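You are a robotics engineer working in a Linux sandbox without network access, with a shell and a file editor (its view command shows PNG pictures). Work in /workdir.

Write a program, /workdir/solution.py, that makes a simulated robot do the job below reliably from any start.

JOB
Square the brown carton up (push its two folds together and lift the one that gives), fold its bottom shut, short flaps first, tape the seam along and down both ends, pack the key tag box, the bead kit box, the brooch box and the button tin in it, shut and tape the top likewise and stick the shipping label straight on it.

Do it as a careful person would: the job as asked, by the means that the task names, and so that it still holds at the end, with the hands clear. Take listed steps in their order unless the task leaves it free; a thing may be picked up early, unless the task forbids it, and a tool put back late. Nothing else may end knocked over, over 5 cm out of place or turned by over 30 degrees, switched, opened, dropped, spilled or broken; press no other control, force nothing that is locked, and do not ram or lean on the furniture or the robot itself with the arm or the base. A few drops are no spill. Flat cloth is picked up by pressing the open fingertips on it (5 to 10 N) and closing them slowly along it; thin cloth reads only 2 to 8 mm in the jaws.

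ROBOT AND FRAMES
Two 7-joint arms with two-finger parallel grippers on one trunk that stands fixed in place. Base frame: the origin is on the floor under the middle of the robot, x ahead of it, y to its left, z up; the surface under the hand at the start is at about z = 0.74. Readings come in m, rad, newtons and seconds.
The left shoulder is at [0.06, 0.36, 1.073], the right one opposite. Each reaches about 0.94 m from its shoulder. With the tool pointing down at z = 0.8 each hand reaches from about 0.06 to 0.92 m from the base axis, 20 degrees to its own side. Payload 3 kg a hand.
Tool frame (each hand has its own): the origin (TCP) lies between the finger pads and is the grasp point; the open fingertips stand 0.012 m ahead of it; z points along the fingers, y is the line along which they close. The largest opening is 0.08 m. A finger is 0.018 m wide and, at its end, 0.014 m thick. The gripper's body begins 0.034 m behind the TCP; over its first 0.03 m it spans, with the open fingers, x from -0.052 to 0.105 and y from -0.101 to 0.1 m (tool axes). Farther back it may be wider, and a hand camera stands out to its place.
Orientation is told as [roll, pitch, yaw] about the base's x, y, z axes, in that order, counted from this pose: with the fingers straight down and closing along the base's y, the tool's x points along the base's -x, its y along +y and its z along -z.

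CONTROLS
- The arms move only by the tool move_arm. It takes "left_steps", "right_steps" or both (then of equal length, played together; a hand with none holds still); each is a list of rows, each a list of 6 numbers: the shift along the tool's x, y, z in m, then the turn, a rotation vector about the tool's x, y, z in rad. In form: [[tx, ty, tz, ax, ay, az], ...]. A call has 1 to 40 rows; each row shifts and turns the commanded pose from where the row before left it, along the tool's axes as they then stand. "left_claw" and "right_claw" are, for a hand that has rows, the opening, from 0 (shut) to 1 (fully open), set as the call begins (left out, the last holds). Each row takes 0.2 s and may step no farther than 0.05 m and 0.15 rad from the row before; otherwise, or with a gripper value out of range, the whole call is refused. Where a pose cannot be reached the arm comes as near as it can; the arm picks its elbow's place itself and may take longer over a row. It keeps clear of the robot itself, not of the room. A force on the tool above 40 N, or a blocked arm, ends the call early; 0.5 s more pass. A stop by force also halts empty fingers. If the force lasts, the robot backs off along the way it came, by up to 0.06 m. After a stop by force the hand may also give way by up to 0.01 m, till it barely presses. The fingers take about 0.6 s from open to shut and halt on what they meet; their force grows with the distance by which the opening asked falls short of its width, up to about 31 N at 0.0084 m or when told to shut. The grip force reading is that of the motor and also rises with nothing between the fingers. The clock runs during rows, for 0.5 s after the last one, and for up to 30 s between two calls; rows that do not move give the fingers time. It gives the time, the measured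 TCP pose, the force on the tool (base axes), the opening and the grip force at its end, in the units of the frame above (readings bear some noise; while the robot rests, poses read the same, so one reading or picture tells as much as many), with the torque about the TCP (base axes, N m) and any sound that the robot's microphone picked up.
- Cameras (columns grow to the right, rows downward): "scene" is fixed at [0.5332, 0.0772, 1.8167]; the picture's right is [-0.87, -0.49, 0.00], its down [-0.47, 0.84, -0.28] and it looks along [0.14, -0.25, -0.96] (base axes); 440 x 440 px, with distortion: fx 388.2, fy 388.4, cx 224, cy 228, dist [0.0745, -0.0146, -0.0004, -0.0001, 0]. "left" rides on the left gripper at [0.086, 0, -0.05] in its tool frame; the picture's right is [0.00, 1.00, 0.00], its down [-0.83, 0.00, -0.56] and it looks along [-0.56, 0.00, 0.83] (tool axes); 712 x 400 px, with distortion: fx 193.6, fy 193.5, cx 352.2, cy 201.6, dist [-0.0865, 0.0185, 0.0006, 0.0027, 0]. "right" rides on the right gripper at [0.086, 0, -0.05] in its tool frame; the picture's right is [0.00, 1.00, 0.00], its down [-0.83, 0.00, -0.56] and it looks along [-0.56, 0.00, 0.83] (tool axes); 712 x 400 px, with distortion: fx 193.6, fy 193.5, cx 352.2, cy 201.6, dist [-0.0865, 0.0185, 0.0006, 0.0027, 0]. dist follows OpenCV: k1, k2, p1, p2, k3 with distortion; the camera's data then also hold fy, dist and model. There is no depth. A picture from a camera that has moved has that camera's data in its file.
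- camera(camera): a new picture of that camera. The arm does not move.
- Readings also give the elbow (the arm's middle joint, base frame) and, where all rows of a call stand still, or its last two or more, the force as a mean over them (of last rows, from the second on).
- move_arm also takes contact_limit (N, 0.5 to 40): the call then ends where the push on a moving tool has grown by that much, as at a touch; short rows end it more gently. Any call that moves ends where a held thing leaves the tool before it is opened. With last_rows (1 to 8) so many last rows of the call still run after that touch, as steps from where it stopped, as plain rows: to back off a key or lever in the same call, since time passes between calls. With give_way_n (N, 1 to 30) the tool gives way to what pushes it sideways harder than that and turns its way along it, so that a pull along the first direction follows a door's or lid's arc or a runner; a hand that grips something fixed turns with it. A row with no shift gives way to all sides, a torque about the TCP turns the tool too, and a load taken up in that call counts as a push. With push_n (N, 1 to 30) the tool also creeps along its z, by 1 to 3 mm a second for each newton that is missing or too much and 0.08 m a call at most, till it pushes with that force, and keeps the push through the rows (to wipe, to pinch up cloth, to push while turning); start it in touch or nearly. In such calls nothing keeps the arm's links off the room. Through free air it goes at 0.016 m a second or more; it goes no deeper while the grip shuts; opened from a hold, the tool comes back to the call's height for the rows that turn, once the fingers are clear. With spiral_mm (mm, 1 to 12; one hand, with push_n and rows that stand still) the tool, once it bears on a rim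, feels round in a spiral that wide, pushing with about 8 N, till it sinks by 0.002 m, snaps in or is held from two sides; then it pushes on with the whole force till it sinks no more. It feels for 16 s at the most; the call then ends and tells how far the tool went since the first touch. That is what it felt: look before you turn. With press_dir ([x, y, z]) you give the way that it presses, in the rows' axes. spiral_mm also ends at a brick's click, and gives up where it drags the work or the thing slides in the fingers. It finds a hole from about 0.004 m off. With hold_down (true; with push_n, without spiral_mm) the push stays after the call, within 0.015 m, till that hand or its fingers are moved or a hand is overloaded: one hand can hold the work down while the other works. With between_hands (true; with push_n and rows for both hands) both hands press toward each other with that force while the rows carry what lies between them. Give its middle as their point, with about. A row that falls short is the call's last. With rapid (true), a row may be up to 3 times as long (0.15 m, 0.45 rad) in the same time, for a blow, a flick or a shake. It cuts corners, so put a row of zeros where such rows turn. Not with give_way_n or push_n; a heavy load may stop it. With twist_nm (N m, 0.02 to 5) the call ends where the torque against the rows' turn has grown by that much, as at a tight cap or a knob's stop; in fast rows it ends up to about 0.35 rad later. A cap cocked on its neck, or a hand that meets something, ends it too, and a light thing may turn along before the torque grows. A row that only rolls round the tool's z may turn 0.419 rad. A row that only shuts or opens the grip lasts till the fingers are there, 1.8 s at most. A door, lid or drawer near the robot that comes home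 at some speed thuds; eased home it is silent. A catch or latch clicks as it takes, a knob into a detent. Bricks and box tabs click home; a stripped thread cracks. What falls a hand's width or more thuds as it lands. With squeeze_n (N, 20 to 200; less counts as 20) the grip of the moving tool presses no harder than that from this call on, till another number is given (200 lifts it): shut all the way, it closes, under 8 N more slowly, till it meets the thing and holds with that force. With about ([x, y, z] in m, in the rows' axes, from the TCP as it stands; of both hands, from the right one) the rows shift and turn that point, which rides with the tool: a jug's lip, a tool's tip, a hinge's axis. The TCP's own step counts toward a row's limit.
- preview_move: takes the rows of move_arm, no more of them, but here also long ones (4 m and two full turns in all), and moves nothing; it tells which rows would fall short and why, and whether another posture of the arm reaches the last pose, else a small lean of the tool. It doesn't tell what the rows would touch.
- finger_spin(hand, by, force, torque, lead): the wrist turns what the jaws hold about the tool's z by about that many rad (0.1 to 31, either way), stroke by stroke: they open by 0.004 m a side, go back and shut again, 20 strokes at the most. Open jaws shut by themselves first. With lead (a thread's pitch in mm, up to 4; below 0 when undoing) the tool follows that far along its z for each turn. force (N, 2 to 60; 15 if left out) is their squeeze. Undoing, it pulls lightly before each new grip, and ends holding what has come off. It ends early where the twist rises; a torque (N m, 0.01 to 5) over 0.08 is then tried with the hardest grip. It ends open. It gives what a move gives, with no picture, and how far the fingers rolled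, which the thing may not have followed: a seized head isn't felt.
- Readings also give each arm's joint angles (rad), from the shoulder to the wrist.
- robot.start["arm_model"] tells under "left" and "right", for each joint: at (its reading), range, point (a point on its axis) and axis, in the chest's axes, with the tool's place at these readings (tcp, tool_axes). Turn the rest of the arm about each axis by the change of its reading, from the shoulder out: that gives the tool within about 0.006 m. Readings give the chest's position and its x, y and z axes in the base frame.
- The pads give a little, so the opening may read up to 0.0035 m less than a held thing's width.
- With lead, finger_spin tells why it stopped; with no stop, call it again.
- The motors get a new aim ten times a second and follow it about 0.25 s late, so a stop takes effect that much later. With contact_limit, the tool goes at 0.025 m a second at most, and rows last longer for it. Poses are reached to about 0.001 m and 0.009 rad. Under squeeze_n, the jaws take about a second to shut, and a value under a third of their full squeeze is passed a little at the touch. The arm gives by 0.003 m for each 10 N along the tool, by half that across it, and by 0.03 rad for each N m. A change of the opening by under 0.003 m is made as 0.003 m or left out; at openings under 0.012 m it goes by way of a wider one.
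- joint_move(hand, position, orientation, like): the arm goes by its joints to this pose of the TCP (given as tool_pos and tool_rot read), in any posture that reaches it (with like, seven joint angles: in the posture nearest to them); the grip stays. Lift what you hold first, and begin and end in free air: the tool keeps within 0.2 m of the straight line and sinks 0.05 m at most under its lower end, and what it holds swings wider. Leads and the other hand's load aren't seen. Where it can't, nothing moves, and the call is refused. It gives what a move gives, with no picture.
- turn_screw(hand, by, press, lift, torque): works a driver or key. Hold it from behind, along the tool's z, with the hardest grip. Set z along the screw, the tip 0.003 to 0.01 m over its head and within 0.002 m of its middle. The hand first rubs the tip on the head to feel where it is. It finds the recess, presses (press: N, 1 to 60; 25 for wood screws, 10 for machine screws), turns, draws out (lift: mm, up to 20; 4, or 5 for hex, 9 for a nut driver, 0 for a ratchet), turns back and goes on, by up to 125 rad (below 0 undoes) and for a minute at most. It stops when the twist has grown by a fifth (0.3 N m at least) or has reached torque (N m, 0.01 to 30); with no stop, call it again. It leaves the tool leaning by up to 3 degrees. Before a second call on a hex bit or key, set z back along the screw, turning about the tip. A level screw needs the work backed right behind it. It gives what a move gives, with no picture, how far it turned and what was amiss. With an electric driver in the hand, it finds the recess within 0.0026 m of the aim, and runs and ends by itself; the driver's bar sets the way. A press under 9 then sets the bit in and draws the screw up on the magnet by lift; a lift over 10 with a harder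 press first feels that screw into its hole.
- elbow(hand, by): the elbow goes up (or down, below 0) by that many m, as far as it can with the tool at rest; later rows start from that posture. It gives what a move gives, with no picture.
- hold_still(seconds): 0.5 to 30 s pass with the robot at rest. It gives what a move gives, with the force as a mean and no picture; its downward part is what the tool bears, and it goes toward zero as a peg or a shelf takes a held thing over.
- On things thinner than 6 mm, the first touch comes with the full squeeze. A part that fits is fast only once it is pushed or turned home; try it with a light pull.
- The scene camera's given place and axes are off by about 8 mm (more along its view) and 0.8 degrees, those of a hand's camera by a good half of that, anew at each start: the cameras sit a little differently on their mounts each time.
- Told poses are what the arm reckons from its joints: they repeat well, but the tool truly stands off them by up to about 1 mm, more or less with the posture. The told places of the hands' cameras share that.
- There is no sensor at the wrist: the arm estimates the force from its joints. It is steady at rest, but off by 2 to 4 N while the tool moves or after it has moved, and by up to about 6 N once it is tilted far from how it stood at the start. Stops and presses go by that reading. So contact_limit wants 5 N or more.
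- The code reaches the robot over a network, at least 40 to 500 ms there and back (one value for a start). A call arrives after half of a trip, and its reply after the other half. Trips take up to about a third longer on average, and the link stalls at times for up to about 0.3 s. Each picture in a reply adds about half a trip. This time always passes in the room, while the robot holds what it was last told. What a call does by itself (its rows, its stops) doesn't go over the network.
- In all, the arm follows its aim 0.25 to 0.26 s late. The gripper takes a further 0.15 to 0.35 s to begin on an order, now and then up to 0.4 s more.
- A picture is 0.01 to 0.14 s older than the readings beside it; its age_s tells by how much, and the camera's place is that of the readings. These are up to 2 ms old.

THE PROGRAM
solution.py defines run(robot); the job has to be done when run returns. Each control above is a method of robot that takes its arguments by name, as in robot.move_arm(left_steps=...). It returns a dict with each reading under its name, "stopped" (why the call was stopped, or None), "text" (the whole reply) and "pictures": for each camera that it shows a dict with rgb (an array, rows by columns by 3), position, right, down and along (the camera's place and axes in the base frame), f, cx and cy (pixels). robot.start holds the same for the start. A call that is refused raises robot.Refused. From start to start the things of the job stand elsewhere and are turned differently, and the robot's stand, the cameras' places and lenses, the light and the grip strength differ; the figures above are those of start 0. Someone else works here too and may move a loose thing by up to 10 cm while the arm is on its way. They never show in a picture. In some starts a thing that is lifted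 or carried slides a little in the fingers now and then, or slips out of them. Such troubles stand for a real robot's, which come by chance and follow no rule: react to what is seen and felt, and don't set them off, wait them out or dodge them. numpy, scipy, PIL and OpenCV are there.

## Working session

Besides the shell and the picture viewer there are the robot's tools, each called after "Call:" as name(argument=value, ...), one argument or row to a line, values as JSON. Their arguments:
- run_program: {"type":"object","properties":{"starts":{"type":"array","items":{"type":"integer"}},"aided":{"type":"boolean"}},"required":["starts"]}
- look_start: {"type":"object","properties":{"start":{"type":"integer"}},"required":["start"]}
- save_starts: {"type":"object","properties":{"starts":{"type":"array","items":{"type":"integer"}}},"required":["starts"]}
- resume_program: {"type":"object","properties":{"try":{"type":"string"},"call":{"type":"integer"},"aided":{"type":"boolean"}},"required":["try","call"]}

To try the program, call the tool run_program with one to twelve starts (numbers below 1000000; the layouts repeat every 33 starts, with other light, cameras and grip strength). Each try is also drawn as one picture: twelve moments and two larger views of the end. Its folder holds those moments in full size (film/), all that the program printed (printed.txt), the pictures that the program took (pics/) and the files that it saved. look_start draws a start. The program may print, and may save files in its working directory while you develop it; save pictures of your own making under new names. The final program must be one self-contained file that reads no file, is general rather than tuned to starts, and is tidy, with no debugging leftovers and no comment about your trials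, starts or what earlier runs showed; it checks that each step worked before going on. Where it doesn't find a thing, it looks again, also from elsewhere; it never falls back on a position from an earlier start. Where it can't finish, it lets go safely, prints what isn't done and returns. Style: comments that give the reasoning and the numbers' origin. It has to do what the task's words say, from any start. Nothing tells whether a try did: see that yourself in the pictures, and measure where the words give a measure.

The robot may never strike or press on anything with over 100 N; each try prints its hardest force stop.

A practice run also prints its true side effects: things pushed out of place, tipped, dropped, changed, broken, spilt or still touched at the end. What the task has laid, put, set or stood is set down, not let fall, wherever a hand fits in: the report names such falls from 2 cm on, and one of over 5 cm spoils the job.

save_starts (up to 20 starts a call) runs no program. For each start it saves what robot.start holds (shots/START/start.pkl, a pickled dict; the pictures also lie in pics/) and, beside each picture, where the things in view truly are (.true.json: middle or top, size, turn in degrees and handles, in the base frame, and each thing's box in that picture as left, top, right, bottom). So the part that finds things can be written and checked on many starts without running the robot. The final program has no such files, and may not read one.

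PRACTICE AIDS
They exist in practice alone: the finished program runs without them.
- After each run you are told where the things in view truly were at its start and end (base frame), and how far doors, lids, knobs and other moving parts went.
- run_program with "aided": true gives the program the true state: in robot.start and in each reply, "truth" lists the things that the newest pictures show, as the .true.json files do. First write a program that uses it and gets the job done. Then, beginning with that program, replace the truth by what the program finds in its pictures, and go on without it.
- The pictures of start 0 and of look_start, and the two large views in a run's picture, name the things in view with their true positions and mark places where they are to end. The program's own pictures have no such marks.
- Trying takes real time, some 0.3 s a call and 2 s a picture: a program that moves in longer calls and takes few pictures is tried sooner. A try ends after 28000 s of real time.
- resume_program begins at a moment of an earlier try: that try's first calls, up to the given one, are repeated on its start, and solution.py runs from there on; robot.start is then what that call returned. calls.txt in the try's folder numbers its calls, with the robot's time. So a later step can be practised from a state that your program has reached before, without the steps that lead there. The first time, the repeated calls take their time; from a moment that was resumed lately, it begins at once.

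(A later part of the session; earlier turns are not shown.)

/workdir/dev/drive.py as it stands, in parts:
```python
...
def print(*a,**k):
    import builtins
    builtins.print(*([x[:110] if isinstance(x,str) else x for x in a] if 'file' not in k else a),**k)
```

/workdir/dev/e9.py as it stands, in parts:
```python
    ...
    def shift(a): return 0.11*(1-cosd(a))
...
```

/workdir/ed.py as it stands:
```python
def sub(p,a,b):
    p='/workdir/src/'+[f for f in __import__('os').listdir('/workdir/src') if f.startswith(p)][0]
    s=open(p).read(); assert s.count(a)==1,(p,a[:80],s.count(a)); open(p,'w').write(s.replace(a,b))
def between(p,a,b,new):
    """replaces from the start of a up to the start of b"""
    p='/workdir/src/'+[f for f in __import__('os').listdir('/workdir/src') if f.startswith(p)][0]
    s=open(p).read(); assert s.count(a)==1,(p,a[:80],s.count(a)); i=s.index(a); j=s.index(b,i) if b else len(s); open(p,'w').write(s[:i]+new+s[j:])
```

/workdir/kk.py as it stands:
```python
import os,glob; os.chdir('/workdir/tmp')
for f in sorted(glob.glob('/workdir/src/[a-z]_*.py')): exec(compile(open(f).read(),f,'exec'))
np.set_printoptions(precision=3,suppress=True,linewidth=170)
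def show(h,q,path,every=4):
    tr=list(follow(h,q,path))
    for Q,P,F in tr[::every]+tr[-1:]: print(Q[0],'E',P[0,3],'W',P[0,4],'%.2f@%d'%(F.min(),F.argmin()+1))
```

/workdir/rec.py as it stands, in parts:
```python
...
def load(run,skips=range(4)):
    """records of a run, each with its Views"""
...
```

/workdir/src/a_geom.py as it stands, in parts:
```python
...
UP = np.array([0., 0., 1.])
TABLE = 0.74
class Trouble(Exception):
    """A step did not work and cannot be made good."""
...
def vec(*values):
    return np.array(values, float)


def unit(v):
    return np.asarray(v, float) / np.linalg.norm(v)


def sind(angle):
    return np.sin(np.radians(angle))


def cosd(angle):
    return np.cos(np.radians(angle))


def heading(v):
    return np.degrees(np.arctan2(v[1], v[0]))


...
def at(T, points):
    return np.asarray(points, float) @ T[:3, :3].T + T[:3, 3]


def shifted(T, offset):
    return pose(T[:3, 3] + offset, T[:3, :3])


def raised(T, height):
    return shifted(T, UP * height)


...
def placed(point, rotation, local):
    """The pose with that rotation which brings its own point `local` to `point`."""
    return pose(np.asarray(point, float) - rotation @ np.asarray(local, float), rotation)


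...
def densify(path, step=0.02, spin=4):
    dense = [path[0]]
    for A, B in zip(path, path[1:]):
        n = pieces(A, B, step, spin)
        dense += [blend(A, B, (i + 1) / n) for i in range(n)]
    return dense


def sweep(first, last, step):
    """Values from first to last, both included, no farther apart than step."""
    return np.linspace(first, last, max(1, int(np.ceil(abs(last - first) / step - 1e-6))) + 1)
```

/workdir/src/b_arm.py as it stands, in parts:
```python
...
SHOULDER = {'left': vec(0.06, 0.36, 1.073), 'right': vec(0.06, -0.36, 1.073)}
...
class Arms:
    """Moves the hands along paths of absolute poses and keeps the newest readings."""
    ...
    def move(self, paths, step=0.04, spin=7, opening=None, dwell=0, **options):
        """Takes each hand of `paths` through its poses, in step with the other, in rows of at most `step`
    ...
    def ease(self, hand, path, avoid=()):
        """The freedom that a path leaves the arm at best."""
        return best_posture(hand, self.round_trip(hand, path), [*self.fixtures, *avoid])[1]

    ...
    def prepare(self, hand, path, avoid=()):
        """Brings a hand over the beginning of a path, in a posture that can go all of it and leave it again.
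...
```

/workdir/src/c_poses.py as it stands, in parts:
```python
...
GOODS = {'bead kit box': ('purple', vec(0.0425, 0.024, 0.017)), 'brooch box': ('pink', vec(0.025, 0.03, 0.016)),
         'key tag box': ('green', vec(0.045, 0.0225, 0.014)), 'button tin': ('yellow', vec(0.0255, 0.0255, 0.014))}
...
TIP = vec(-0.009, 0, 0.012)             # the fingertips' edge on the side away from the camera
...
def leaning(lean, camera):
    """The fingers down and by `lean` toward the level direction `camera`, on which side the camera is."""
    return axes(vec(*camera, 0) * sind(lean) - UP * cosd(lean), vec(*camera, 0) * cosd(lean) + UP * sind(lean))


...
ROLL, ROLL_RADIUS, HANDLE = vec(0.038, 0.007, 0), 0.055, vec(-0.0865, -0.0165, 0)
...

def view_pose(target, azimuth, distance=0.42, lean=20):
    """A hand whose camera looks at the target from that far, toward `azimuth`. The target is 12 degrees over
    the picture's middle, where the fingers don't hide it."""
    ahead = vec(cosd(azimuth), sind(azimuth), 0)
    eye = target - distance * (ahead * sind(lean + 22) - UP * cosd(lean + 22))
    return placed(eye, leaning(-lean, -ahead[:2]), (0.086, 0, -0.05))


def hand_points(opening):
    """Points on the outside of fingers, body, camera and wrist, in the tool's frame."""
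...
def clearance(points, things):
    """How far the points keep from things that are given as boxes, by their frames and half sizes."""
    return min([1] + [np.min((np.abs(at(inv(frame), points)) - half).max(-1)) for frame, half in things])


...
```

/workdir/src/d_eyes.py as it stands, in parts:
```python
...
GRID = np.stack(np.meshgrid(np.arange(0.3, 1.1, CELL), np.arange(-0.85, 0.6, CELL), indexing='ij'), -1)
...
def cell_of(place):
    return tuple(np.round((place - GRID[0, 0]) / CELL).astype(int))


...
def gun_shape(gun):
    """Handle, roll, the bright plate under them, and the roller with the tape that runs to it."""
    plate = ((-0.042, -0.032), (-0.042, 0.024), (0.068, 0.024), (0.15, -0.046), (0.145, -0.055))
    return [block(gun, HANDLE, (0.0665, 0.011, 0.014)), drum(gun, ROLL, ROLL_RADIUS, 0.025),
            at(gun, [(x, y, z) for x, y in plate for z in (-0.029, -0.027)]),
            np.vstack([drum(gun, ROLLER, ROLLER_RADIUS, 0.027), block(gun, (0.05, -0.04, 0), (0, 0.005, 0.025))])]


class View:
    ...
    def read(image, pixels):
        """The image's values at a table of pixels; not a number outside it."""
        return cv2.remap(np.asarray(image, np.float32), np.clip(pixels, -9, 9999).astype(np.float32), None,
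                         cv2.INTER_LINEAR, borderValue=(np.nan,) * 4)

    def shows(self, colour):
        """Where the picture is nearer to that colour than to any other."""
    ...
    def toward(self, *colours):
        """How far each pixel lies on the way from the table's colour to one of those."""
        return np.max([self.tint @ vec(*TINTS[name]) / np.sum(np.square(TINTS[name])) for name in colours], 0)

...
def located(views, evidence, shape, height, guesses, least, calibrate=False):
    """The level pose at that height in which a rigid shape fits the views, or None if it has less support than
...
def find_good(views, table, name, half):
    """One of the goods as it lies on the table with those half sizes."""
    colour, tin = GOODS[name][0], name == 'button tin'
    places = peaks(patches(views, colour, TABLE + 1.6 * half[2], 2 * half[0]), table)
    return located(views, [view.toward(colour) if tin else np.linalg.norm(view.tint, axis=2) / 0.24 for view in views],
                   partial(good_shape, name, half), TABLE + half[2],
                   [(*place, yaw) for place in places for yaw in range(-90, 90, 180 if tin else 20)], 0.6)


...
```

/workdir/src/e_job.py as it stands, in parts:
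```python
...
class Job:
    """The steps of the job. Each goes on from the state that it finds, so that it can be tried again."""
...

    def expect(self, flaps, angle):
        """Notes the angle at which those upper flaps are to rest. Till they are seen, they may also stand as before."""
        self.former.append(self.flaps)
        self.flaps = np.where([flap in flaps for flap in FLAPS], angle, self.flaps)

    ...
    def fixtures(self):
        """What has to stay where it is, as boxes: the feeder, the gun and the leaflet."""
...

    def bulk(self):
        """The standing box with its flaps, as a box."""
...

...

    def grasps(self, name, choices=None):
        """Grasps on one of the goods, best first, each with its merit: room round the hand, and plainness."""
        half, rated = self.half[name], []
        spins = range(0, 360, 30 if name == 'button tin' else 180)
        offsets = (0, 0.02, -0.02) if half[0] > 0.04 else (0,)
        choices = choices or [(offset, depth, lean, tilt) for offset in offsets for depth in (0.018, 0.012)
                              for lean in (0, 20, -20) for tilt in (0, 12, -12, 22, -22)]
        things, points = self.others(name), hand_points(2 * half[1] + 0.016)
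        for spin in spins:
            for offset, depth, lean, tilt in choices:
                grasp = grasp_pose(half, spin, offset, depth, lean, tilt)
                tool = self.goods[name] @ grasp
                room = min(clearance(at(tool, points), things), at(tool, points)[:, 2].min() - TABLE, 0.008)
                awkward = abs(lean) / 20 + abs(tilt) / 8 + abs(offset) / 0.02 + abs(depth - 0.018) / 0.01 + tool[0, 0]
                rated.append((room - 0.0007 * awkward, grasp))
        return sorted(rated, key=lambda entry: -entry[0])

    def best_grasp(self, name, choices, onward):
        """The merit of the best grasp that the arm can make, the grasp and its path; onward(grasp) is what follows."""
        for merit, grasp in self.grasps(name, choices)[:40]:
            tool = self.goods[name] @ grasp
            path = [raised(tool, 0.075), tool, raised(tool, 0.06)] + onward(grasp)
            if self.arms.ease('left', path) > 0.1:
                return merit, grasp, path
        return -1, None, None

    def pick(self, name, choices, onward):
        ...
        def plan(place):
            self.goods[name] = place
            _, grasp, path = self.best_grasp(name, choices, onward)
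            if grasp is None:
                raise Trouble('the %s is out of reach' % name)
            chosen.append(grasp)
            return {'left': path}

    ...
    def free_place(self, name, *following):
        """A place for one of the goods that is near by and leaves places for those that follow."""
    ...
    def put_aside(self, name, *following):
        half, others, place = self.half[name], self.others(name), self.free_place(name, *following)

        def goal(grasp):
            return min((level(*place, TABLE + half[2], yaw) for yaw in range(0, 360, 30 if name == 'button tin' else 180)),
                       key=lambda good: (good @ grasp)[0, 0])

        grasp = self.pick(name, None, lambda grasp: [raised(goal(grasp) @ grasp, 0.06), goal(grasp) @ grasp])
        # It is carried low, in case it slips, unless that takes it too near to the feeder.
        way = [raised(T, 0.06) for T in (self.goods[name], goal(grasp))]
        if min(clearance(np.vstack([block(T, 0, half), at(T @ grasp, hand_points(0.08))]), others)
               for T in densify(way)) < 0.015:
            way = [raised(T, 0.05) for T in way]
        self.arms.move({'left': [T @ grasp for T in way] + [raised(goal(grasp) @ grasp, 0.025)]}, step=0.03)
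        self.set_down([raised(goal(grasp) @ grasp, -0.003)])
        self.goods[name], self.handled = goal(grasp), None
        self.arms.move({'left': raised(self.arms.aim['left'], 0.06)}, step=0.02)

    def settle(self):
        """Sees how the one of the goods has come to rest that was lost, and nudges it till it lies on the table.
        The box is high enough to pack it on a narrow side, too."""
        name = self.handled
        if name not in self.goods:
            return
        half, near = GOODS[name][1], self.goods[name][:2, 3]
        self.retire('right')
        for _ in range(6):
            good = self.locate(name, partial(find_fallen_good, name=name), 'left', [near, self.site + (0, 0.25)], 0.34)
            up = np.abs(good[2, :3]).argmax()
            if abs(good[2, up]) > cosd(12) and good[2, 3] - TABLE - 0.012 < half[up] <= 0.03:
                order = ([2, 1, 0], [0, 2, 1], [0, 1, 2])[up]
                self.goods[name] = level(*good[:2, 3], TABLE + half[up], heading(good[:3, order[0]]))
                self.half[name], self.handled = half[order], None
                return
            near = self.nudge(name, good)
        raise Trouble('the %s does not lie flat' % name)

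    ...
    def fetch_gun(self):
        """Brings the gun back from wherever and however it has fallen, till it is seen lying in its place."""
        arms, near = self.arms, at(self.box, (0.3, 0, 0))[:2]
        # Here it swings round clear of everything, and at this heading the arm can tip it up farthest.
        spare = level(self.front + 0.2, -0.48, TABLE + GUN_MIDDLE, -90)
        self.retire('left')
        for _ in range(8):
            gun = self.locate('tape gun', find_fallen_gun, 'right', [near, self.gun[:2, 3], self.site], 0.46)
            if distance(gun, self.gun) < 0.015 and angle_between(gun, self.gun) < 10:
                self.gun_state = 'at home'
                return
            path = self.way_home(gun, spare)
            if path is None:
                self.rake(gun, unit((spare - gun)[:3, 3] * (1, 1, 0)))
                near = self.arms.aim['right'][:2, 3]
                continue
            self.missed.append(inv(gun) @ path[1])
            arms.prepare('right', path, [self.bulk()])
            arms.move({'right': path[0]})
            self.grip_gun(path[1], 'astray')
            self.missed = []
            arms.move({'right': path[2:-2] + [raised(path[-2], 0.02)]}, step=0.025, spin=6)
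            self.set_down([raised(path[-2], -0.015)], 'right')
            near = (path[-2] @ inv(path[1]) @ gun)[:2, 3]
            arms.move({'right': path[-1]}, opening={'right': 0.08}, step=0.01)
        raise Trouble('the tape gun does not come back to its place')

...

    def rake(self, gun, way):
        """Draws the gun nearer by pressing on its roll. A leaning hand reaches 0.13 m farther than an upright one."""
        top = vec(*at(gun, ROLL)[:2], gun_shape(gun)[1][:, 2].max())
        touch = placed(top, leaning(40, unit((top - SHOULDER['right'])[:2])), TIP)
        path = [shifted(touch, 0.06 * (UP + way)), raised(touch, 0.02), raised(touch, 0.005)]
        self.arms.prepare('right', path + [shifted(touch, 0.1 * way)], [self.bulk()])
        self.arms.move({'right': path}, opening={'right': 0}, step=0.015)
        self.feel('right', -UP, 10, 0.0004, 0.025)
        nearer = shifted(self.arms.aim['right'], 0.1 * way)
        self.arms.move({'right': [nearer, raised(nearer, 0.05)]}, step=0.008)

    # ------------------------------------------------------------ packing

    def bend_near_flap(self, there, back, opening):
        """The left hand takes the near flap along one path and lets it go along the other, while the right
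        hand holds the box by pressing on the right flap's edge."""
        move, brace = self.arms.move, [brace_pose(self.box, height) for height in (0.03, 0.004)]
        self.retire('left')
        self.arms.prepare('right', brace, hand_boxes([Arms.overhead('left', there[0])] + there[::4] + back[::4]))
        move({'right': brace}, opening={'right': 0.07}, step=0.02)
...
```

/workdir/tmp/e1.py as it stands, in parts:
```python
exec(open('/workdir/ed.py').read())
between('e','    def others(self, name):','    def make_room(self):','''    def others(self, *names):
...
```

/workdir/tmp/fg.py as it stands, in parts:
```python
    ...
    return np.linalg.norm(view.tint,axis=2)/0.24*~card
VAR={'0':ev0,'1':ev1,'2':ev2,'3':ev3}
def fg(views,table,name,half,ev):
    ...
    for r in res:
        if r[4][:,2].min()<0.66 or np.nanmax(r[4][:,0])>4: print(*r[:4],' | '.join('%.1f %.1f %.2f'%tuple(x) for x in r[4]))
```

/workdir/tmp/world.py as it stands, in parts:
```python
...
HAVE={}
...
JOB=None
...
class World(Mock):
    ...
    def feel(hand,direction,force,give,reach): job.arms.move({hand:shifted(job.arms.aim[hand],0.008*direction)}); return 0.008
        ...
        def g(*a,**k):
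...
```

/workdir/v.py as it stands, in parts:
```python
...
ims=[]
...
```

View /workdir/tmp/a.png

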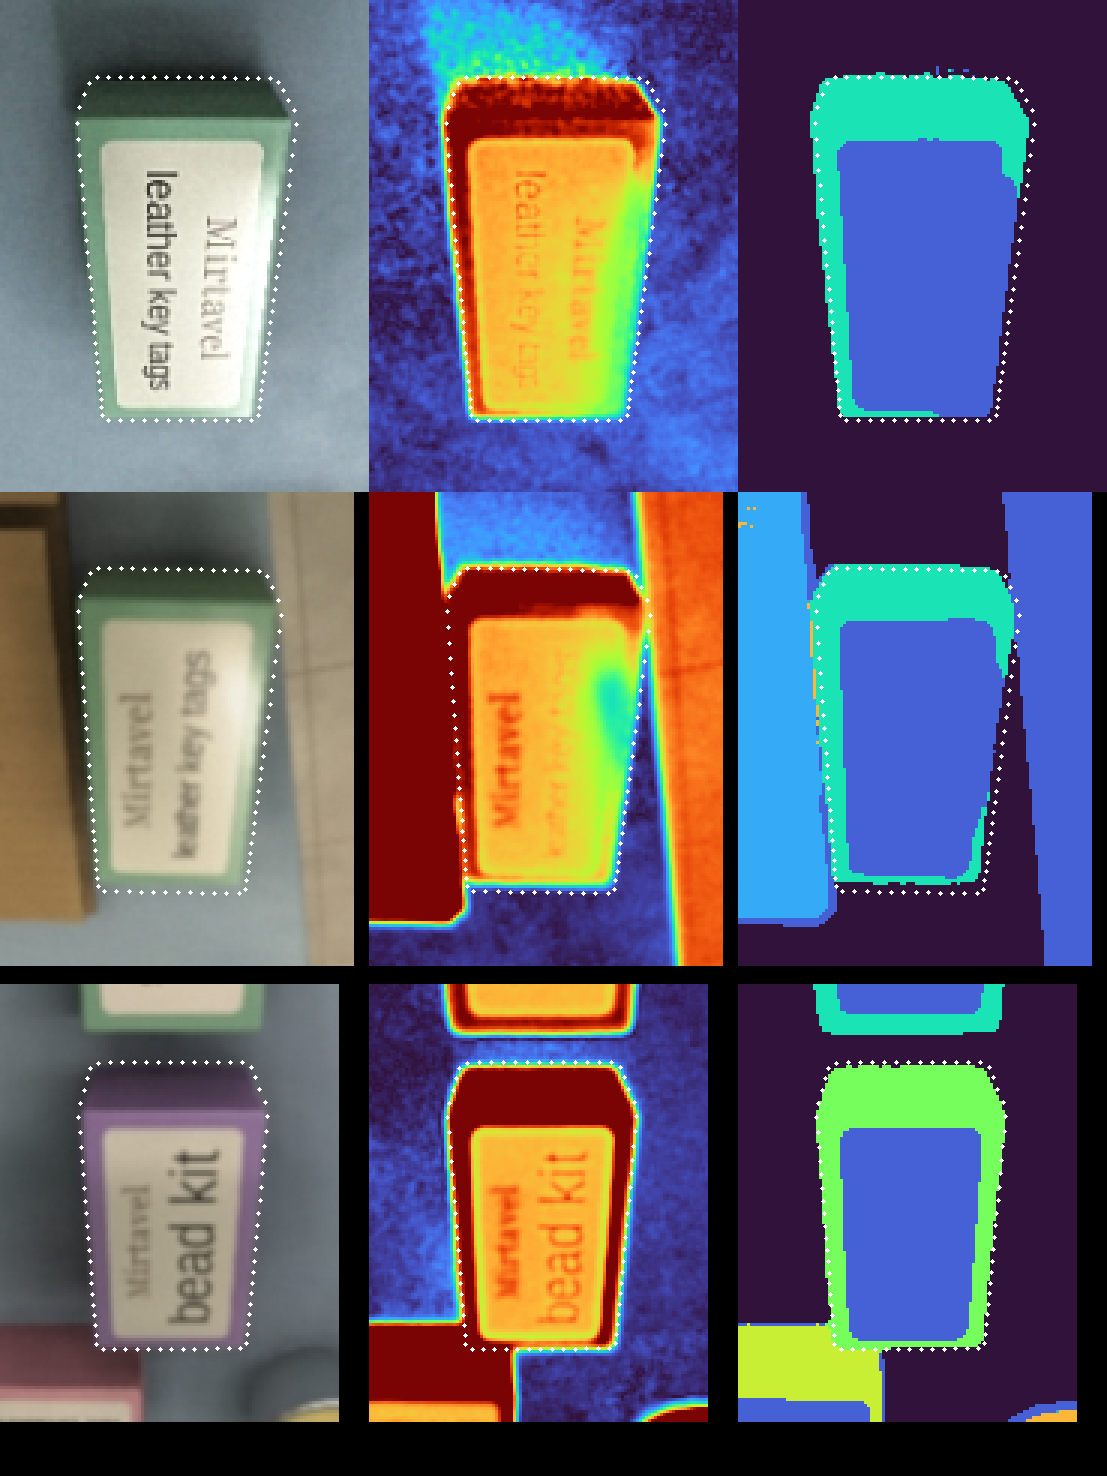

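```bash
cd /workdir/tmp; python3 - <<'EOF'
s=open('fg.py').read()
s=s.replace("VAR={'0':ev0,'1':ev1,'2':ev2,'3':ev3}","""def ev4(view,colour): return ndimage.gaussian_filter(1.*(view.shows(colour)|view.shows('white')),0.7)
def ev5(view,colour): return ndimage.gaussian_filter(1.*ndimage.binary_opening(view.shows(colour)|view.shows('white')),0.7)
def ev6(view,colour):
    foreign=ndimage.binary_dilation(ndimage.binary_opening(~(view.shows(colour)|view.shows('white')|view.shows('table')),iterations=2))
    return np.linalg.norm(view.tint,axis=2)/0.21*~foreign
VAR={'3':ev3,'4':ev4,'5':ev5,'6':ev6}""").replace("<0.66 or","<0.75 or")
open('fg.py','w').write(s)
EOF
time python3 fg.py 118 121 129 130
```

```text
bead kit box few 29
    3 err mean 1.50 max 3.4  yaw mean 0.28 max 0.7  sup min 0.80 p10 0.89 med 1.00
    4 err mean 1.64 max 3.6  yaw mean 0.31 max 0.8  sup min 0.80 p10 0.93 med 1.00
    5 err mean 1.66 max 3.6  yaw mean 0.32 max 0.8  sup min 0.80 p10 0.93 med 1.00
    6 err mean 1.52 max 3.4  yaw mean 0.28 max 0.7  sup min 0.80 p10 0.97 med 1.00
brooch box few 29
    3 err mean 1.49 max 2.9  yaw mean 0.27 max 0.9  sup min 0.93 p10 1.00 med 1.00
    4 err mean 1.53 max 2.8  yaw mean 0.24 max 0.8  sup min 0.93 p10 1.00 med 1.00
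    5 err mean 1.53 max 2.8  yaw mean 0.24 max 0.8  sup min 0.96 p10 1.00 med 1.00
    6 err mean 1.49 max 2.9  yaw mean 0.27 max 0.9  sup min 1.00 p10 1.00 med 1.00
key tag box few 36
    3 err mean 1.35 max 2.8  yaw mean 0.30 max 1.5  sup min 0.65 p10 0.83 med 0.99
    4 err mean 1.41 max 2.8  yaw mean 0.37 max 1.3  sup min 0.74 p10 0.89 med 1.00
    5 err mean 1.41 max 2.8  yaw mean 0.37 max 1.4  sup min 0.74 p10 0.89 med 0.99
    6 err mean 1.36 max 2.8  yaw mean 0.28 max 0.8  sup min 0.81 p10 0.88 med 1.00
bead kit box many 18
    3 err mean 1.39 max 3.0  yaw mean 0.33 max 0.8  sup min 0.95 p10 0.99 med 1.25
    4 err mean 1.34 max 2.7  yaw mean 0.24 max 0.7  sup min 0.97 p10 1.04 med 1.31
    5 err mean 1.37 max 2.8  yaw mean 0.27 max 0.7  sup min 0.96 p10 1.04 med 1.30
    6 err mean 1.39 max 3.0  yaw mean 0.35 max 0.8  sup min 0.95 p10 1.00 med 1.26
brooch box many 18
    3 err mean 1.72 max 5.4  yaw mean 0.68 max 2.6  sup min 1.10 p10 1.17 med 1.33
    4 err mean 1.66 max 4.7  yaw mean 0.67 max 1.4  sup min 1.08 p10 1.26 med 1.38
    5 err mean 1.66 max 4.8  yaw mean 0.68 max 1.4  sup min 1.08 p10 1.23 med 1.37
    6 err mean 1.72 max 5.3  yaw mean 0.65 max 2.6  sup min 1.09 p10 1.21 med 1.33
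key tag box many 18
    3 err mean 1.17 max 2.3  yaw mean 0.28 max 0.6  sup min 1.00 p10 1.06 med 1.35
    4 err mean 1.30 max 2.3  yaw mean 0.29 max 0.7  sup min 1.01 p10 1.14 med 1.42
    5 err mean 1.31 max 2.3  yaw mean 0.30 max 0.7  sup min 0.98 p10 1.15 med 1.42
    6 err mean 1.20 max 2.3  yaw mean 0.25 max 0.6  sup min 1.01 p10 1.14 med 1.38
129_start15 8 key tag box 1 0.9 0.3 0.65 | 1.4 0.1 1.00 | 1.4 0.1 1.00 | 0.9 0.1 0.88
130_start21 13 key tag box 1 1.6 1.5 0.78 | 1.1 0.3 0.74 | 1.3 0.2 0.74 | 2.6 0.2 0.81
130_start32 2 brooch box 8 5.4 1.2 1.30 | 4.7 0.7 1.32 | 4.8 0.9 1.29 | 5.3 1.2 1.30
real	1m26.212s
user	2m43.441s
sys	0m0.963s
```

```bash
cd /workdir; python3 - <<'EOF'
exec(open('/workdir/ed.py').read())
sub('d',"""    return located(views, [view.toward(colour) if tin else np.linalg.norm(view.tint, axis=2) / 0.24 for view in views],
                   partial(good_shape, name, half), TABLE + half[2],
""","""    # A box has a white label, and a lamp's glare on its edge is white, too.
    evidence = [view.toward(colour) if tin else ndimage.gaussian_filter(1. * view.shows(colour) + view.shows('white'), 0.7)
                for view in views]
    return located(views, evidence, partial(good_shape, name, half), TABLE + half[2],
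""")
EOF
for r in 130_start28 130_start30; do echo == $r; grep -n "STEP\|SEE.*good\|FAILED\|SEE.*fallen" runs/$r/log.txt | sed 's/ q\[[^]]*\]//g' | cut -c1-190 | tail -24; done; cat tmp/mock.py
```

```text
== 130_start28
1:STEP 0 looking at the table call 0 t0 site [0.62 -0.11]
16:  SEE#19 good bead kit box at [0.637 0.11 81.553] e -0.9 0.7 -0.4 s0.80
17:  SEE#19 good brooch box at [0.73 0.143 -33.92] e -0.5 1.8 1.1 s0.83
18:  SEE#19 good key tag box at [0.609 -0.012 -41.577] e 0.2 0.3 0.4 s0.80
19:  SEE#19 good button tin at [0.732 -0.052 -90.27] e -0.2 0.6 -0.0 s0.99
23:STEP 1 making room call 19 t33 site [0.62 -0.11]
29:  SEE#25 good button tin at [0.787 -0.057 -89.426] e -1.7 1.4 0.0 s1.00
30:FAILED making room Trouble('the button tin is out of reach') plan:1398 < approach:1192 < pick:1402 < put_aside:1447 < make_room:1313
41:  SEE#38 fallen button tin [0.806 -0.058 0.753] x [0.81 -0.58 -0.1] z [0.08 -0.06 0.99] s0.97 true ([0.807, -0.06, 0.754], -152.0, 0)
44:  SEE#41 good brooch box at [0.728 0.143 -34.627] e -1.8 1.6 0.4 s1.00
55:  SEE#52 good key tag box at [0.608 -0.011 -41.542] e -1.0 1.3 0.5 s1.00
64:FAILED making room Trouble('the button tin is out of reach') plan:1398 < approach:1192 < pick:1402 < put_aside:1447 < make_room:1313
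75:  SEE#73 fallen button tin [0.806 -0.058 0.753] x [1 0.02 -0.08] z [0.08 -0.06 0.99] s0.96 true ([0.807, -0.06, 0.754], -152.0, 0)
76:FAILED making room Trouble('the button tin is out of reach') plan:1398 < approach:1192 < pick:1402 < put_aside:1447 < make_room:1313
== 130_start30
1:STEP 0 looking at the table call 0 t0 site [0.62 -0.11]
16:  SEE#19 good bead kit box at [0.487 0.218 -117.671] e -0.6 1.0 0.3 s0.89
17:  SEE#19 good brooch box at [0.671 0.096 -72.088] e -0.7 1.0 -0.1 s0.97
18:  SEE#19 good key tag box at [0.555 0.058 -11.948] e -0.4 -0.3 0.1 s0.97
19:  SEE#19 good button tin at [0.511 -0.102 -89.201] e -0.2 0.4 -0.0 s0.95
23:STEP 1 making room call 19 t32 site [0.62 -0.11]
29:  SEE#25 good button tin at [0.51 -0.101 -87.883] e -0.9 1.2 -0.0 s1.00
40:  SEE#36 good key tag box at [0.555 0.059 -12.218] e -0.3 0.6 -0.2 s0.98
51:  SEE#47 good brooch box at [0.671 0.097 -72.138] e -0.9 2.1 -0.1 s1.00
55:FAILED making room Slipped('the brooch box is not in the hand') take_hold:1413 < pick:1406 < put_aside:1447 < make_room:1313 < watched:2157
65:  SEE#62 fallen brooch box [0.71 0.029 0.758] x [0.3 -0.95 0.02] z [-0.03 0.01 1] s0.72 true ([0.711, 0.028, 0.756], -163.0, 0)
68:  SEE#65 good brooch box at [0.709 0.028 -72.623] e -1.7 0.3 0.4 s1.00
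70:FAILED making room Trouble('stopped in row 3 (left hand): the force on the tool passed its limit at 40 N (the readings are from after the s arrive:308 < move:291 < pick:1404 < put_aside:1
80:  SEE#78 fallen brooch box [0.709 0.029 0.757] x [0.32 -0.94 -0.12] z [0.01 -0.12 0.99] s0.80 true ([0.711, 0.028, 0.756], -163.0, 0)
83:  SEE#81 good brooch box at [0.71 0.029 -72.739] e -1.3 0.7 0.3 s1.00
86:FAILED making room Trouble('stopped in row 3 (left hand): the force on the tool passed its limit at 50 N (the readings are from after the s arrive:308 < move:291 < pick:1405 < put_aside:1
97:  SEE#96 fallen brooch box [0.71 0.029 0.757] x [-0.3 0.95 0.04] z [0.02 -0.04 1] s0.83 true ([0.711, 0.028, 0.756], -163.0, 0)
100:  SEE#99 good brooch box at [0.71 0.029 -72.602] e -1.3 0.7 0.4 s1.00
103:FAILED making room Trouble('stopped in row 3 (left hand): the force on the tool passed its limit at 48 N (the readings are from after the s arrive:308 < move:291 < pick:1405 < put_aside:
exec(open('/workdir/kk.py').read())
import pickle,time,sys,json,copy
class Refused(Exception): pass
def capsules(hand,q):
    R,p,pl,d=chain(hand,np.array(q)[None]); R,p,pl,d=R[0],p[0],pl[0],d[0]; T=pose(p,R); s=MIRROR[hand][0]
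    w=pl[4]; cr=lambda back,aside:w+s*(aside*d[5]-back*d[4])
    fl=at(T,(0,0,-0.207))
    return {'upper':(pl[0],pl[2],0.065),'elbow':(pl[3]-0.06*d[3],pl[3]+0.06*d[3],0.06),'fore':(pl[3],cr(0.24,0),0.06),'crank':(cr(0.2,0.04),cr(0.05,0.08),0.035),
      'j6':(cr(0,-0.02),cr(0,0.08),0.05),'l6':(w,fl,0.05),'l7':(at(T,(0,0,-0.24)),at(T,(0,0,-0.13)),0.05),'body':(at(T,(0,-0.07,-0.067)),at(T,(0,0.07,-0.067)),0.04),
      'cam':(at(T,(-0.03,0,-0.07)),at(T,(0.09,0,-0.075)),0.025),'fing':(at(T,(0,-0.04,0)),at(T,(0,0.04,0)),0.015)}
S_=np.linspace(0,1,9)[:,None]
def gap(ql,qr):
    A,B=capsules('left',ql),capsules('right',qr)
    PA=np.array([a+(b-a)*S_ for a,b,r in A.values()]); PB=np.array([a+(b-a)*S_ for a,b,r in B.values()])
    D=np.linalg.norm(PA[:,None,:,None]-PB[None,:,None,:],axis=-1).min((2,3))-np.array([c[2] for c in A.values()])[:,None]-np.array([c[2] for c in B.values()])
    i,j=np.unravel_index(D.argmin(),D.shape); return D.min(),list(A)[i],list(B)[j]
class Mock:
    Refused=Refused
    def __init__(s,now,aim=None,verbose=True):
        s.q={h:np.array(now[h+'_joint angles']) for h in HANDS}; s.w={h:now[h+'_width'] for h in HANDS}; s.verbose=verbose; s.n=0; s.notes=[]; s.tag=''
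        s.T={h:s.fk(h) for h in HANDS}; s.start=s.reply(); s.force={h:0 for h in HANDS}
        if aim:
            for h in HANDS: s.q[h]=list(follow(h,s.q[h],[s.T[h],aim[h],aim[h]]))[-1][0][0]; s.T[h]=aim[h]
            s.start=s.reply()
    def fk(s,h):
        R,p,_,_=chain(h,s.q[h][None]); return pose(p[0],R[0])
    def reply(s):
        r=dict(stopped=None,text='',time_s=0)
        for h in HANDS:
            T=s.T[h]; r.update({h+'_tool_pos':T[:3,3],h+'_tool_rot':Rotation.from_matrix(T[:3,:3]@DOWN).as_euler('xyz'),h+'_contact_force':[0,0,0],h+'_width':s.w[h],h+'_gripper_force':0,h+'_joint angles':s.q[h]})
        return r
    def move_arm(s,**k):
        s.n+=1; hs=[h for h in HANDS if h+'_steps' in k]; worst=(9,); free={h:(9,0) for h in hs}
        for i in range(len(k[hs[0]+'_steps'])):
            for h in hs:
                row=np.array(k[h+'_steps'][i]); T=s.T[h]@pose(row[:3],Rotation.from_rotvec(row[3:]).as_matrix())
                for Q,_,f in follow(h,s.q[h],[s.T[h],T]):
                    f=f[0,:7]; free[h]=min(free[h],(f.min(),f.argmin()))
                s.q[h]=np.clip(Q[0],JOINT_LOW,JOINT_HIGH); s.T[h]=T
            worst=min(worst,gap(s.q['left'],s.q['right']))
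        for h in hs:
            for _ in range(3): Q,_,f=list(follow(h,s.q[h],[s.T[h]]*2))[-1]; s.q[h]=np.clip(Q[0],JOINT_LOW,JOINT_HIGH)
            if distance(s.fk(h),s.T[h])>0.004: free[h]=(-distance(s.fk(h),s.T[h]),9)
            if h+'_claw' in k: s.w[h]=0.08*k[h+'_claw']
        s.note('move',hs,worst,free); return s.reply()
    def note(s,what,hs,worst,free):
        s.notes.append((s.n,s.tag,what,worst,free))
        if s.verbose: print('#%d'%s.n,what,*['%s %s q%s f%.2f(%d)'%(h[0].upper(),np.round(s.T[h][:3,3],3),np.round(s.q[h],2),*free[h]) for h in hs],'gap %.3f %s/%s'%worst)
    def joint_move(s,hand,position,orientation,like):
        s.n+=1; s.tag=where() if 'where' in globals() else ''; q0=s.q[hand]; s.q[hand]=np.array(like); s.T[hand]=pose(position,Rotation.from_euler('xyz',orientation).as_matrix()@DOWN)
        s.note('joint',[hand],gap(s.q['left'],s.q['right']),{hand:(9,0)}); return s.reply()
    def hold_still(s,seconds): return s.reply()
def resumed(run,step,verbose=True):
    S=pickle.load(open('/workdir/runs/%s/state_%02d.pkl'%(run,step),'rb'))
    job=Job.__new__(Job); job.__dict__.update(S['job']); job.robot=Mock(S['now'],S['aim'],verbose); job.robot.n=S['n']; job.arms=Arms(job.robot); job.arms.fixtures=job.fixtures()
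    job.picture=lambda hand:None; job.see_box=lambda views:job.box; job.feel=lambda *a:0.004; job.views={}
    return job
```

```bash
cd /workdir; ls runs/130_start28 runs/130_start28/film | head -40; a=$(ls runs/130_start28/pics/*scene.png | tail -1); b=$(ls runs/130_start30/pics/*scene.png | tail -1); python3 v.py tmp/a.png 2 1.6 $a $b; python3 - <<'EOF'
exec(open('/workdir/kk.py').read())
import pickle
for r in ('130_start28','130_start30'):
    J=pickle.load(open('/workdir/runs/%s/state_01.pkl'%r,'rb'))['job']
    print(r,'label',J['label'][:2,3],heading(J['label'][:3,0]),'flat',J['flat'][:2,3],heading(J['flat'][:3,0]),'front',J['front'],'leaflet',[(at(F,(-.15,0,-.2))[:2],h[1]) for F,h in J['leaflet']])
    t=J['table']; print(GRID[t].min(0),GRID[t].max(0))
EOF
```

```text
runs/130_start28:
calls.txt
film
film.png
log.txt
pics
printed.txt
record.pkl
solution.py
state_00.pkl
state_01.pkl

runs/130_start28/film:
00_0s.png
01_15s.png
02_29s.png
03_50s.png
04_60s.png
05_73s.png
06_87s.png
07_99s.png
08_111s.png
09_122s.png
10_137s.png
11_149s.png
130_start28 label [0.854 0.087] -28.93831033583691 flat [ 0.765 -0.319] -83.59318443084194 front 0.51 leaflet []
[ 0.51 -0.85] [1.095 0.395]
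130_start30 label [0.802 0.033] -24.82595078461131 flat [ 0.739 -0.283] -91.08901411582812 front 0.425 leaflet [(array([ 0.955, -0.145]), np.float64(0.17000000000000015))]
[ 0.425 -0.85 ] [1.095 0.445]
```

View /workdir/tmp/a.png

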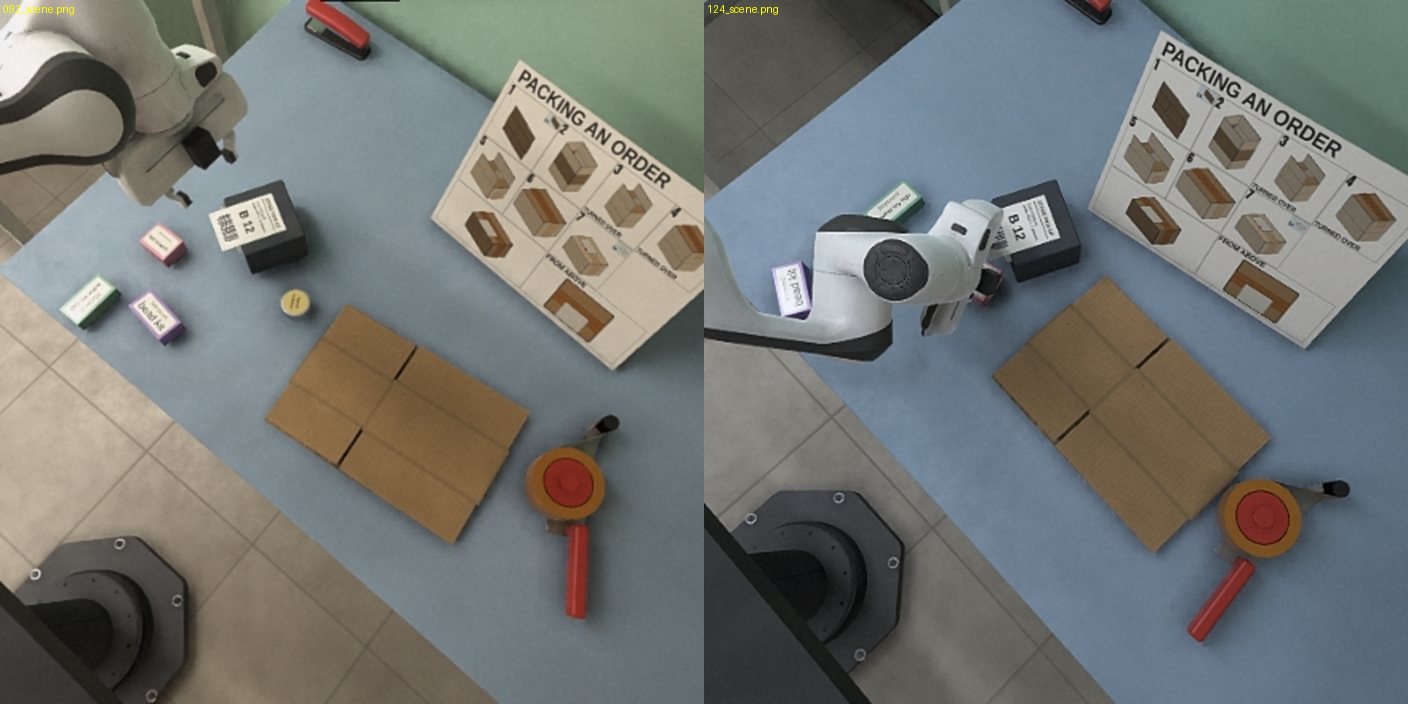

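```bash
cd /workdir; cat ed.py; python3 - <<'EOF'
exec(open('/workdir/kk.py').read())
import pickle,re
H={}
for f in sorted(glob.glob('/workdir/runs/*/state_01.pkl')): H[int(re.search(r'start(\d+)',f).group(1))%33]=f
P=[]
for k,f in sorted(H.items()):
    J=pickle.load(open(f,'rb'))['job']
    for n,T in J['goods'].items(): P.append((*T[:2,3],np.linalg.norm(T[:2,3]-SHOULDER['left'][:2]),np.linalg.norm(T[:2,3]-J['label'][:2,3]),T[0,3]-J['front']))
P=np.array(P); print(np.percentile(P,[0,5,25,50,75,95,100],axis=0))
EOF
```

```text
def sub(p,a,b):
    p='/workdir/src/'+[f for f in __import__('os').listdir('/workdir/src') if f.startswith(p)][0]
    s=open(p).read(); assert s.count(a)==1,(p,a[:80],s.count(a)); open(p,'w').write(s.replace(a,b))
def between(p,a,b,new):
    """replaces from the start of a up to the start of b"""
    p='/workdir/src/'+[f for f in __import__('os').listdir('/workdir/src') if f.startswith(p)][0]
    s=open(p).read(); assert s.count(a)==1,(p,a[:80],s.count(a)); i=s.index(a); j=s.index(b,i) if b else len(s); open(p,'w').write(s[:i]+new+s[j:])
[[ 0.42  -0.102  0.379  0.085  0.038]
 [ 0.459 -0.033  0.451  0.109  0.06 ]
 [ 0.535  0.051  0.524  0.162  0.098]
 [ 0.591  0.132  0.584  0.237  0.141]
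 [ 0.659  0.206  0.666  0.276  0.22 ]
 [ 0.74   0.305  0.75   0.342  0.275]
 [ 0.836  0.379  0.792  0.383  0.35 ]]
```

```bash
cd /workdir; python3 - <<'EOF'
exec(open('/workdir/ed.py').read())
sub('c','''def view_pose(target,''','''def raking_path(top, lean, camera, way):
    """Fingertips that come down on a thing's top and draw it along by `way`. A hand that leans by 40 degrees
    reaches 0.13 m farther than an upright one."""
    touch = placed(top, leaning(lean, camera), TIP)
    return [shifted(touch, 0.06 * UP + way / 2), raised(touch, 0.02), raised(touch, 0.005), shifted(touch, way)]


def view_pose(target,''')
between('e','''    def rake(self, gun, way):''','''    # ------------------------------------------------------------ packing''','')
sub('e','''                self.rake(gun, unit((spare - gun)[:3, 3] * (1, 1, 0)))
''','''                top = vec(*at(gun, ROLL)[:2], gun_shape(gun)[1][:, 2].max())
                way = 0.1 * unit((spare - gun)[:3, 3] * (1, 1, 0))
                self.rake('right', raking_path(top, 40, unit((top - SHOULDER['right'])[:2]), way), [self.bulk()])
''')
sub('e','''    def expect(self, flaps, angle):''','''    def rake(self, hand, path, avoid=()):
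        """Presses on a thing with 10 N and takes it along: the fingertips grip it better than the table."""
        self.arms.prepare(hand, path, avoid)
        self.arms.move({hand: path[:3]}, opening={hand: 0}, step=0.015)
        last = raised(path[-1], 0.005 - self.feel(hand, -UP, 10, 0.0004, 0.025))
        self.arms.move({hand: [last, raised(last, 0.05)]}, step=0.008)

    def expect(self, flaps, angle):''')
sub('e','''    def grasps(self, name, choices=None):
        """Grasps on one of the goods, best first, each with its merit: room round the hand, and plainness."""
''','''    def grasps(self, name, choices=None, shift=0):
        """Grasps on one of the goods, or on it after a shift. They come best first, each with its merit: room round
        the hand, and plainness."""
''')
sub('e',"tool = self.goods[name] @ grasp\n                room =","tool = shifted(self.goods[name], shift) @ grasp\n                room =")
sub('e','''            if self.arms.ease('left', path) > 0.1:
                return merit, grasp, path''','''            if merit > -0.004 and self.arms.ease('left', path) > 0.1:
                return merit, grasp, path''')
sub('e',"raise Trouble('the %s is out of reach' % name)\n            chosen.append(grasp)","raise Trouble('the %s cannot be grasped where it lies' % name)\n            chosen.append(grasp)")
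sub('e','''        half, others, place = self.half[name], self.others(name), self.free_place(name, *following)

        def goal''','''        for _ in range(3):
            if self.best_grasp(name, None, lambda grasp: [])[1] is None:
                self.draw_out(name)
        half, others, place = self.half[name], self.others(name), self.free_place(name, *following)

        def goal''')
sub('e','''    def settle(self):''','''    def draw_out(self, name):
        """Slides one of the goods away from where it lies too far off or too near to others for a grasp."""
        good, half, things = self.goods[name], self.half[name], self.others(name)
        surface = at(good, [(x, y, -0.01) for x in sweep(-half[0], half[0], 0.015) for y in sweep(-half[1], half[1], 0.015)])
        round_about = [vec(cosd(angle), sind(angle)) for angle in range(0, 360, 20)]

        def drawback(way):
            place = good[:2, 3] + way[:2]
            lack = (0.003 - clearance(np.vstack([surface + share * way for share in sweep(0.2, 1, 0.2)]), things),
                    0.008 - self.grasps(name, [(0, 0.012, 0, 0)], way)[0][0], self.front + 0.05 - place[0],
                    0.1 * (not self.table[cell_of(place + (0, 0.045))]), np.linalg.norm(place - SHOULDER['left'][:2]) - 0.73)
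            return np.maximum(lack, 0) @ (3, 1, 3, 3, 0.5) + 0.05 * np.linalg.norm(way)

        def room(path):
            return min(clearance(np.vstack([at(T, hand_points(0)) for T in densify(path)]), things), 0.008)
        way = min((length * vec(*ahead, 0) for ahead in round_about for length in (0.04, 0.07, 0.1)), key=drawback)
        paths = [raking_path(at(good, UP * half[2]) + 0.008 * unit(way), lean, camera, way)
                 for lean in (0, 25, 45) for camera in round_about]
        for path in sorted(paths, key=room, reverse=True):
            if room(path) > 0 and self.arms.ease('left', path) > 0.1:
                self.handled = name
                self.rake('left', path)
                self.goods[name] = shifted(good, way)
                return self.settle()
        raise Trouble('the %s is out of reach' % name)

    def settle(self):''')
EOF
cat > tmp/moved.py <<'EOF'
"""someone moves a good: is it still handled? moved.py seeds layouts"""
exec(open('/workdir/tmp/world.py').read().split("if __name__")[0])
def trial(a):
    global JOB,find_good
    layout,seed=a; rng=np.random.default_rng(seed*100+layout)
    S=pickle.load(open('/workdir/runs/%s/state_01.pkl'%HAVE[layout],'rb'))
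    job=JOB=Job.__new__(Job); job.__dict__.update(dict(leaflet=[],former=[],inside={},gun_state="at home",missed=[],handled=None,half={n:h for n,(_,h) in GOODS.items()})); job.__dict__.update(S['job'])
    R=job.robot=World(S['now'],S['aim'],False); R.held={}; R.hits=[]; R.picking=None; job.arms=Arms(R); job.arms.fixtures=job.fixtures0=job.fixtures()
    out=[]
    for name in GOODS:
      for k in range(3):
        g0=job.goods[name]; half=job.half[name]
        surf=np.array([(x,y,-0.01) for x in sweep(-half[0],half[0],0.01) for y in sweep(-half[1],half[1],0.01)])
        if 'tin' in name: surf=surf[np.linalg.norm(surf[:,:2],axis=1)<0.026]
        for _ in range(50):
            a=rng.uniform(0,360); way=rng.uniform(0.05,0.1)*vec(cosd(a),sind(a),0); g=shifted(g0,way)
            if clearance(np.vstack([at(g0,surf)+s*way for s in (0.3,0.6,1)]),job.others(name))>0.0 and g[0,3]>job.front+0.03 and job.table[cell_of(g[:2,3]+(0,0.03))]: break
        else: continue
        job.goods[name]=g; txt=''; R.picking=name
        job.rake=lambda hand,path,avoid=():txts.append('lean %.0f way %s'%(np.degrees(np.arccos(-path[0][2,2])),np.round(path[-1][:2,3]-path[1][:2,3],2))); job.settle=lambda:None; txts=[]
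        t0=time.time()
        try:
            for n in range(4):
                m,grasp,_=job.best_grasp(name,None,lambda grasp:[])
                if grasp is not None: break
                if n==3: txts.append('STUCK'); break
                job.draw_out(name)
        except Trouble as e: txts.append('TROUBLE %s'%e)
        out.append((layout,name,np.round(g[:2,3],3),m,txts,time.time()-t0)); job.goods[name]=g0
    return out
if __name__=='__main__':
    from multiprocessing import Pool
    seeds=list(map(int,sys.argv[1].split(','))); L=list(map(int,sys.argv[2:])) or sorted(HAVE); A=[]
    for r in Pool(2).imap(trial,[(l,s) for l in L for s in seeds]):
        A+=r
        for x in r:
            if x[4] or x[3]<0.001: print(*x[:3],'%.4f'%x[3],x[4],'%.0fs'%x[5],flush=True)
    print(len(A),sum(bool(x[4]) for x in A))
EOF
cd tmp; time python3 moved.py 0
```

```text
11 brooch box [0.614 0.228] 0.0081 ['lean 0 way [0.01 0.07]'] 0s
12 key tag box [0.587 0.195] -0.0002 [] 0s
13 key tag box [0.79  0.128] 0.0087 ['lean 25 way [-0.02  0.1 ]'] 0s
13 key tag box [0.768 0.127] 0.0087 ['lean 25 way [-0.02  0.1 ]'] 0s
16 brooch box [0.742 0.163] 0.0077 ['lean 0 way [0.01 0.07]'] 0s
28 button tin [ 0.809 -0.018] 0.0087 ['lean 25 way [-0.09  0.03]'] 1s
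28 button tin [ 0.81  -0.071] 0.0087 ['lean 45 way [-0.09  0.03]'] 2s
396 6
real	0m14.747s
user	0m28.381s
sys	0m0.067s
```

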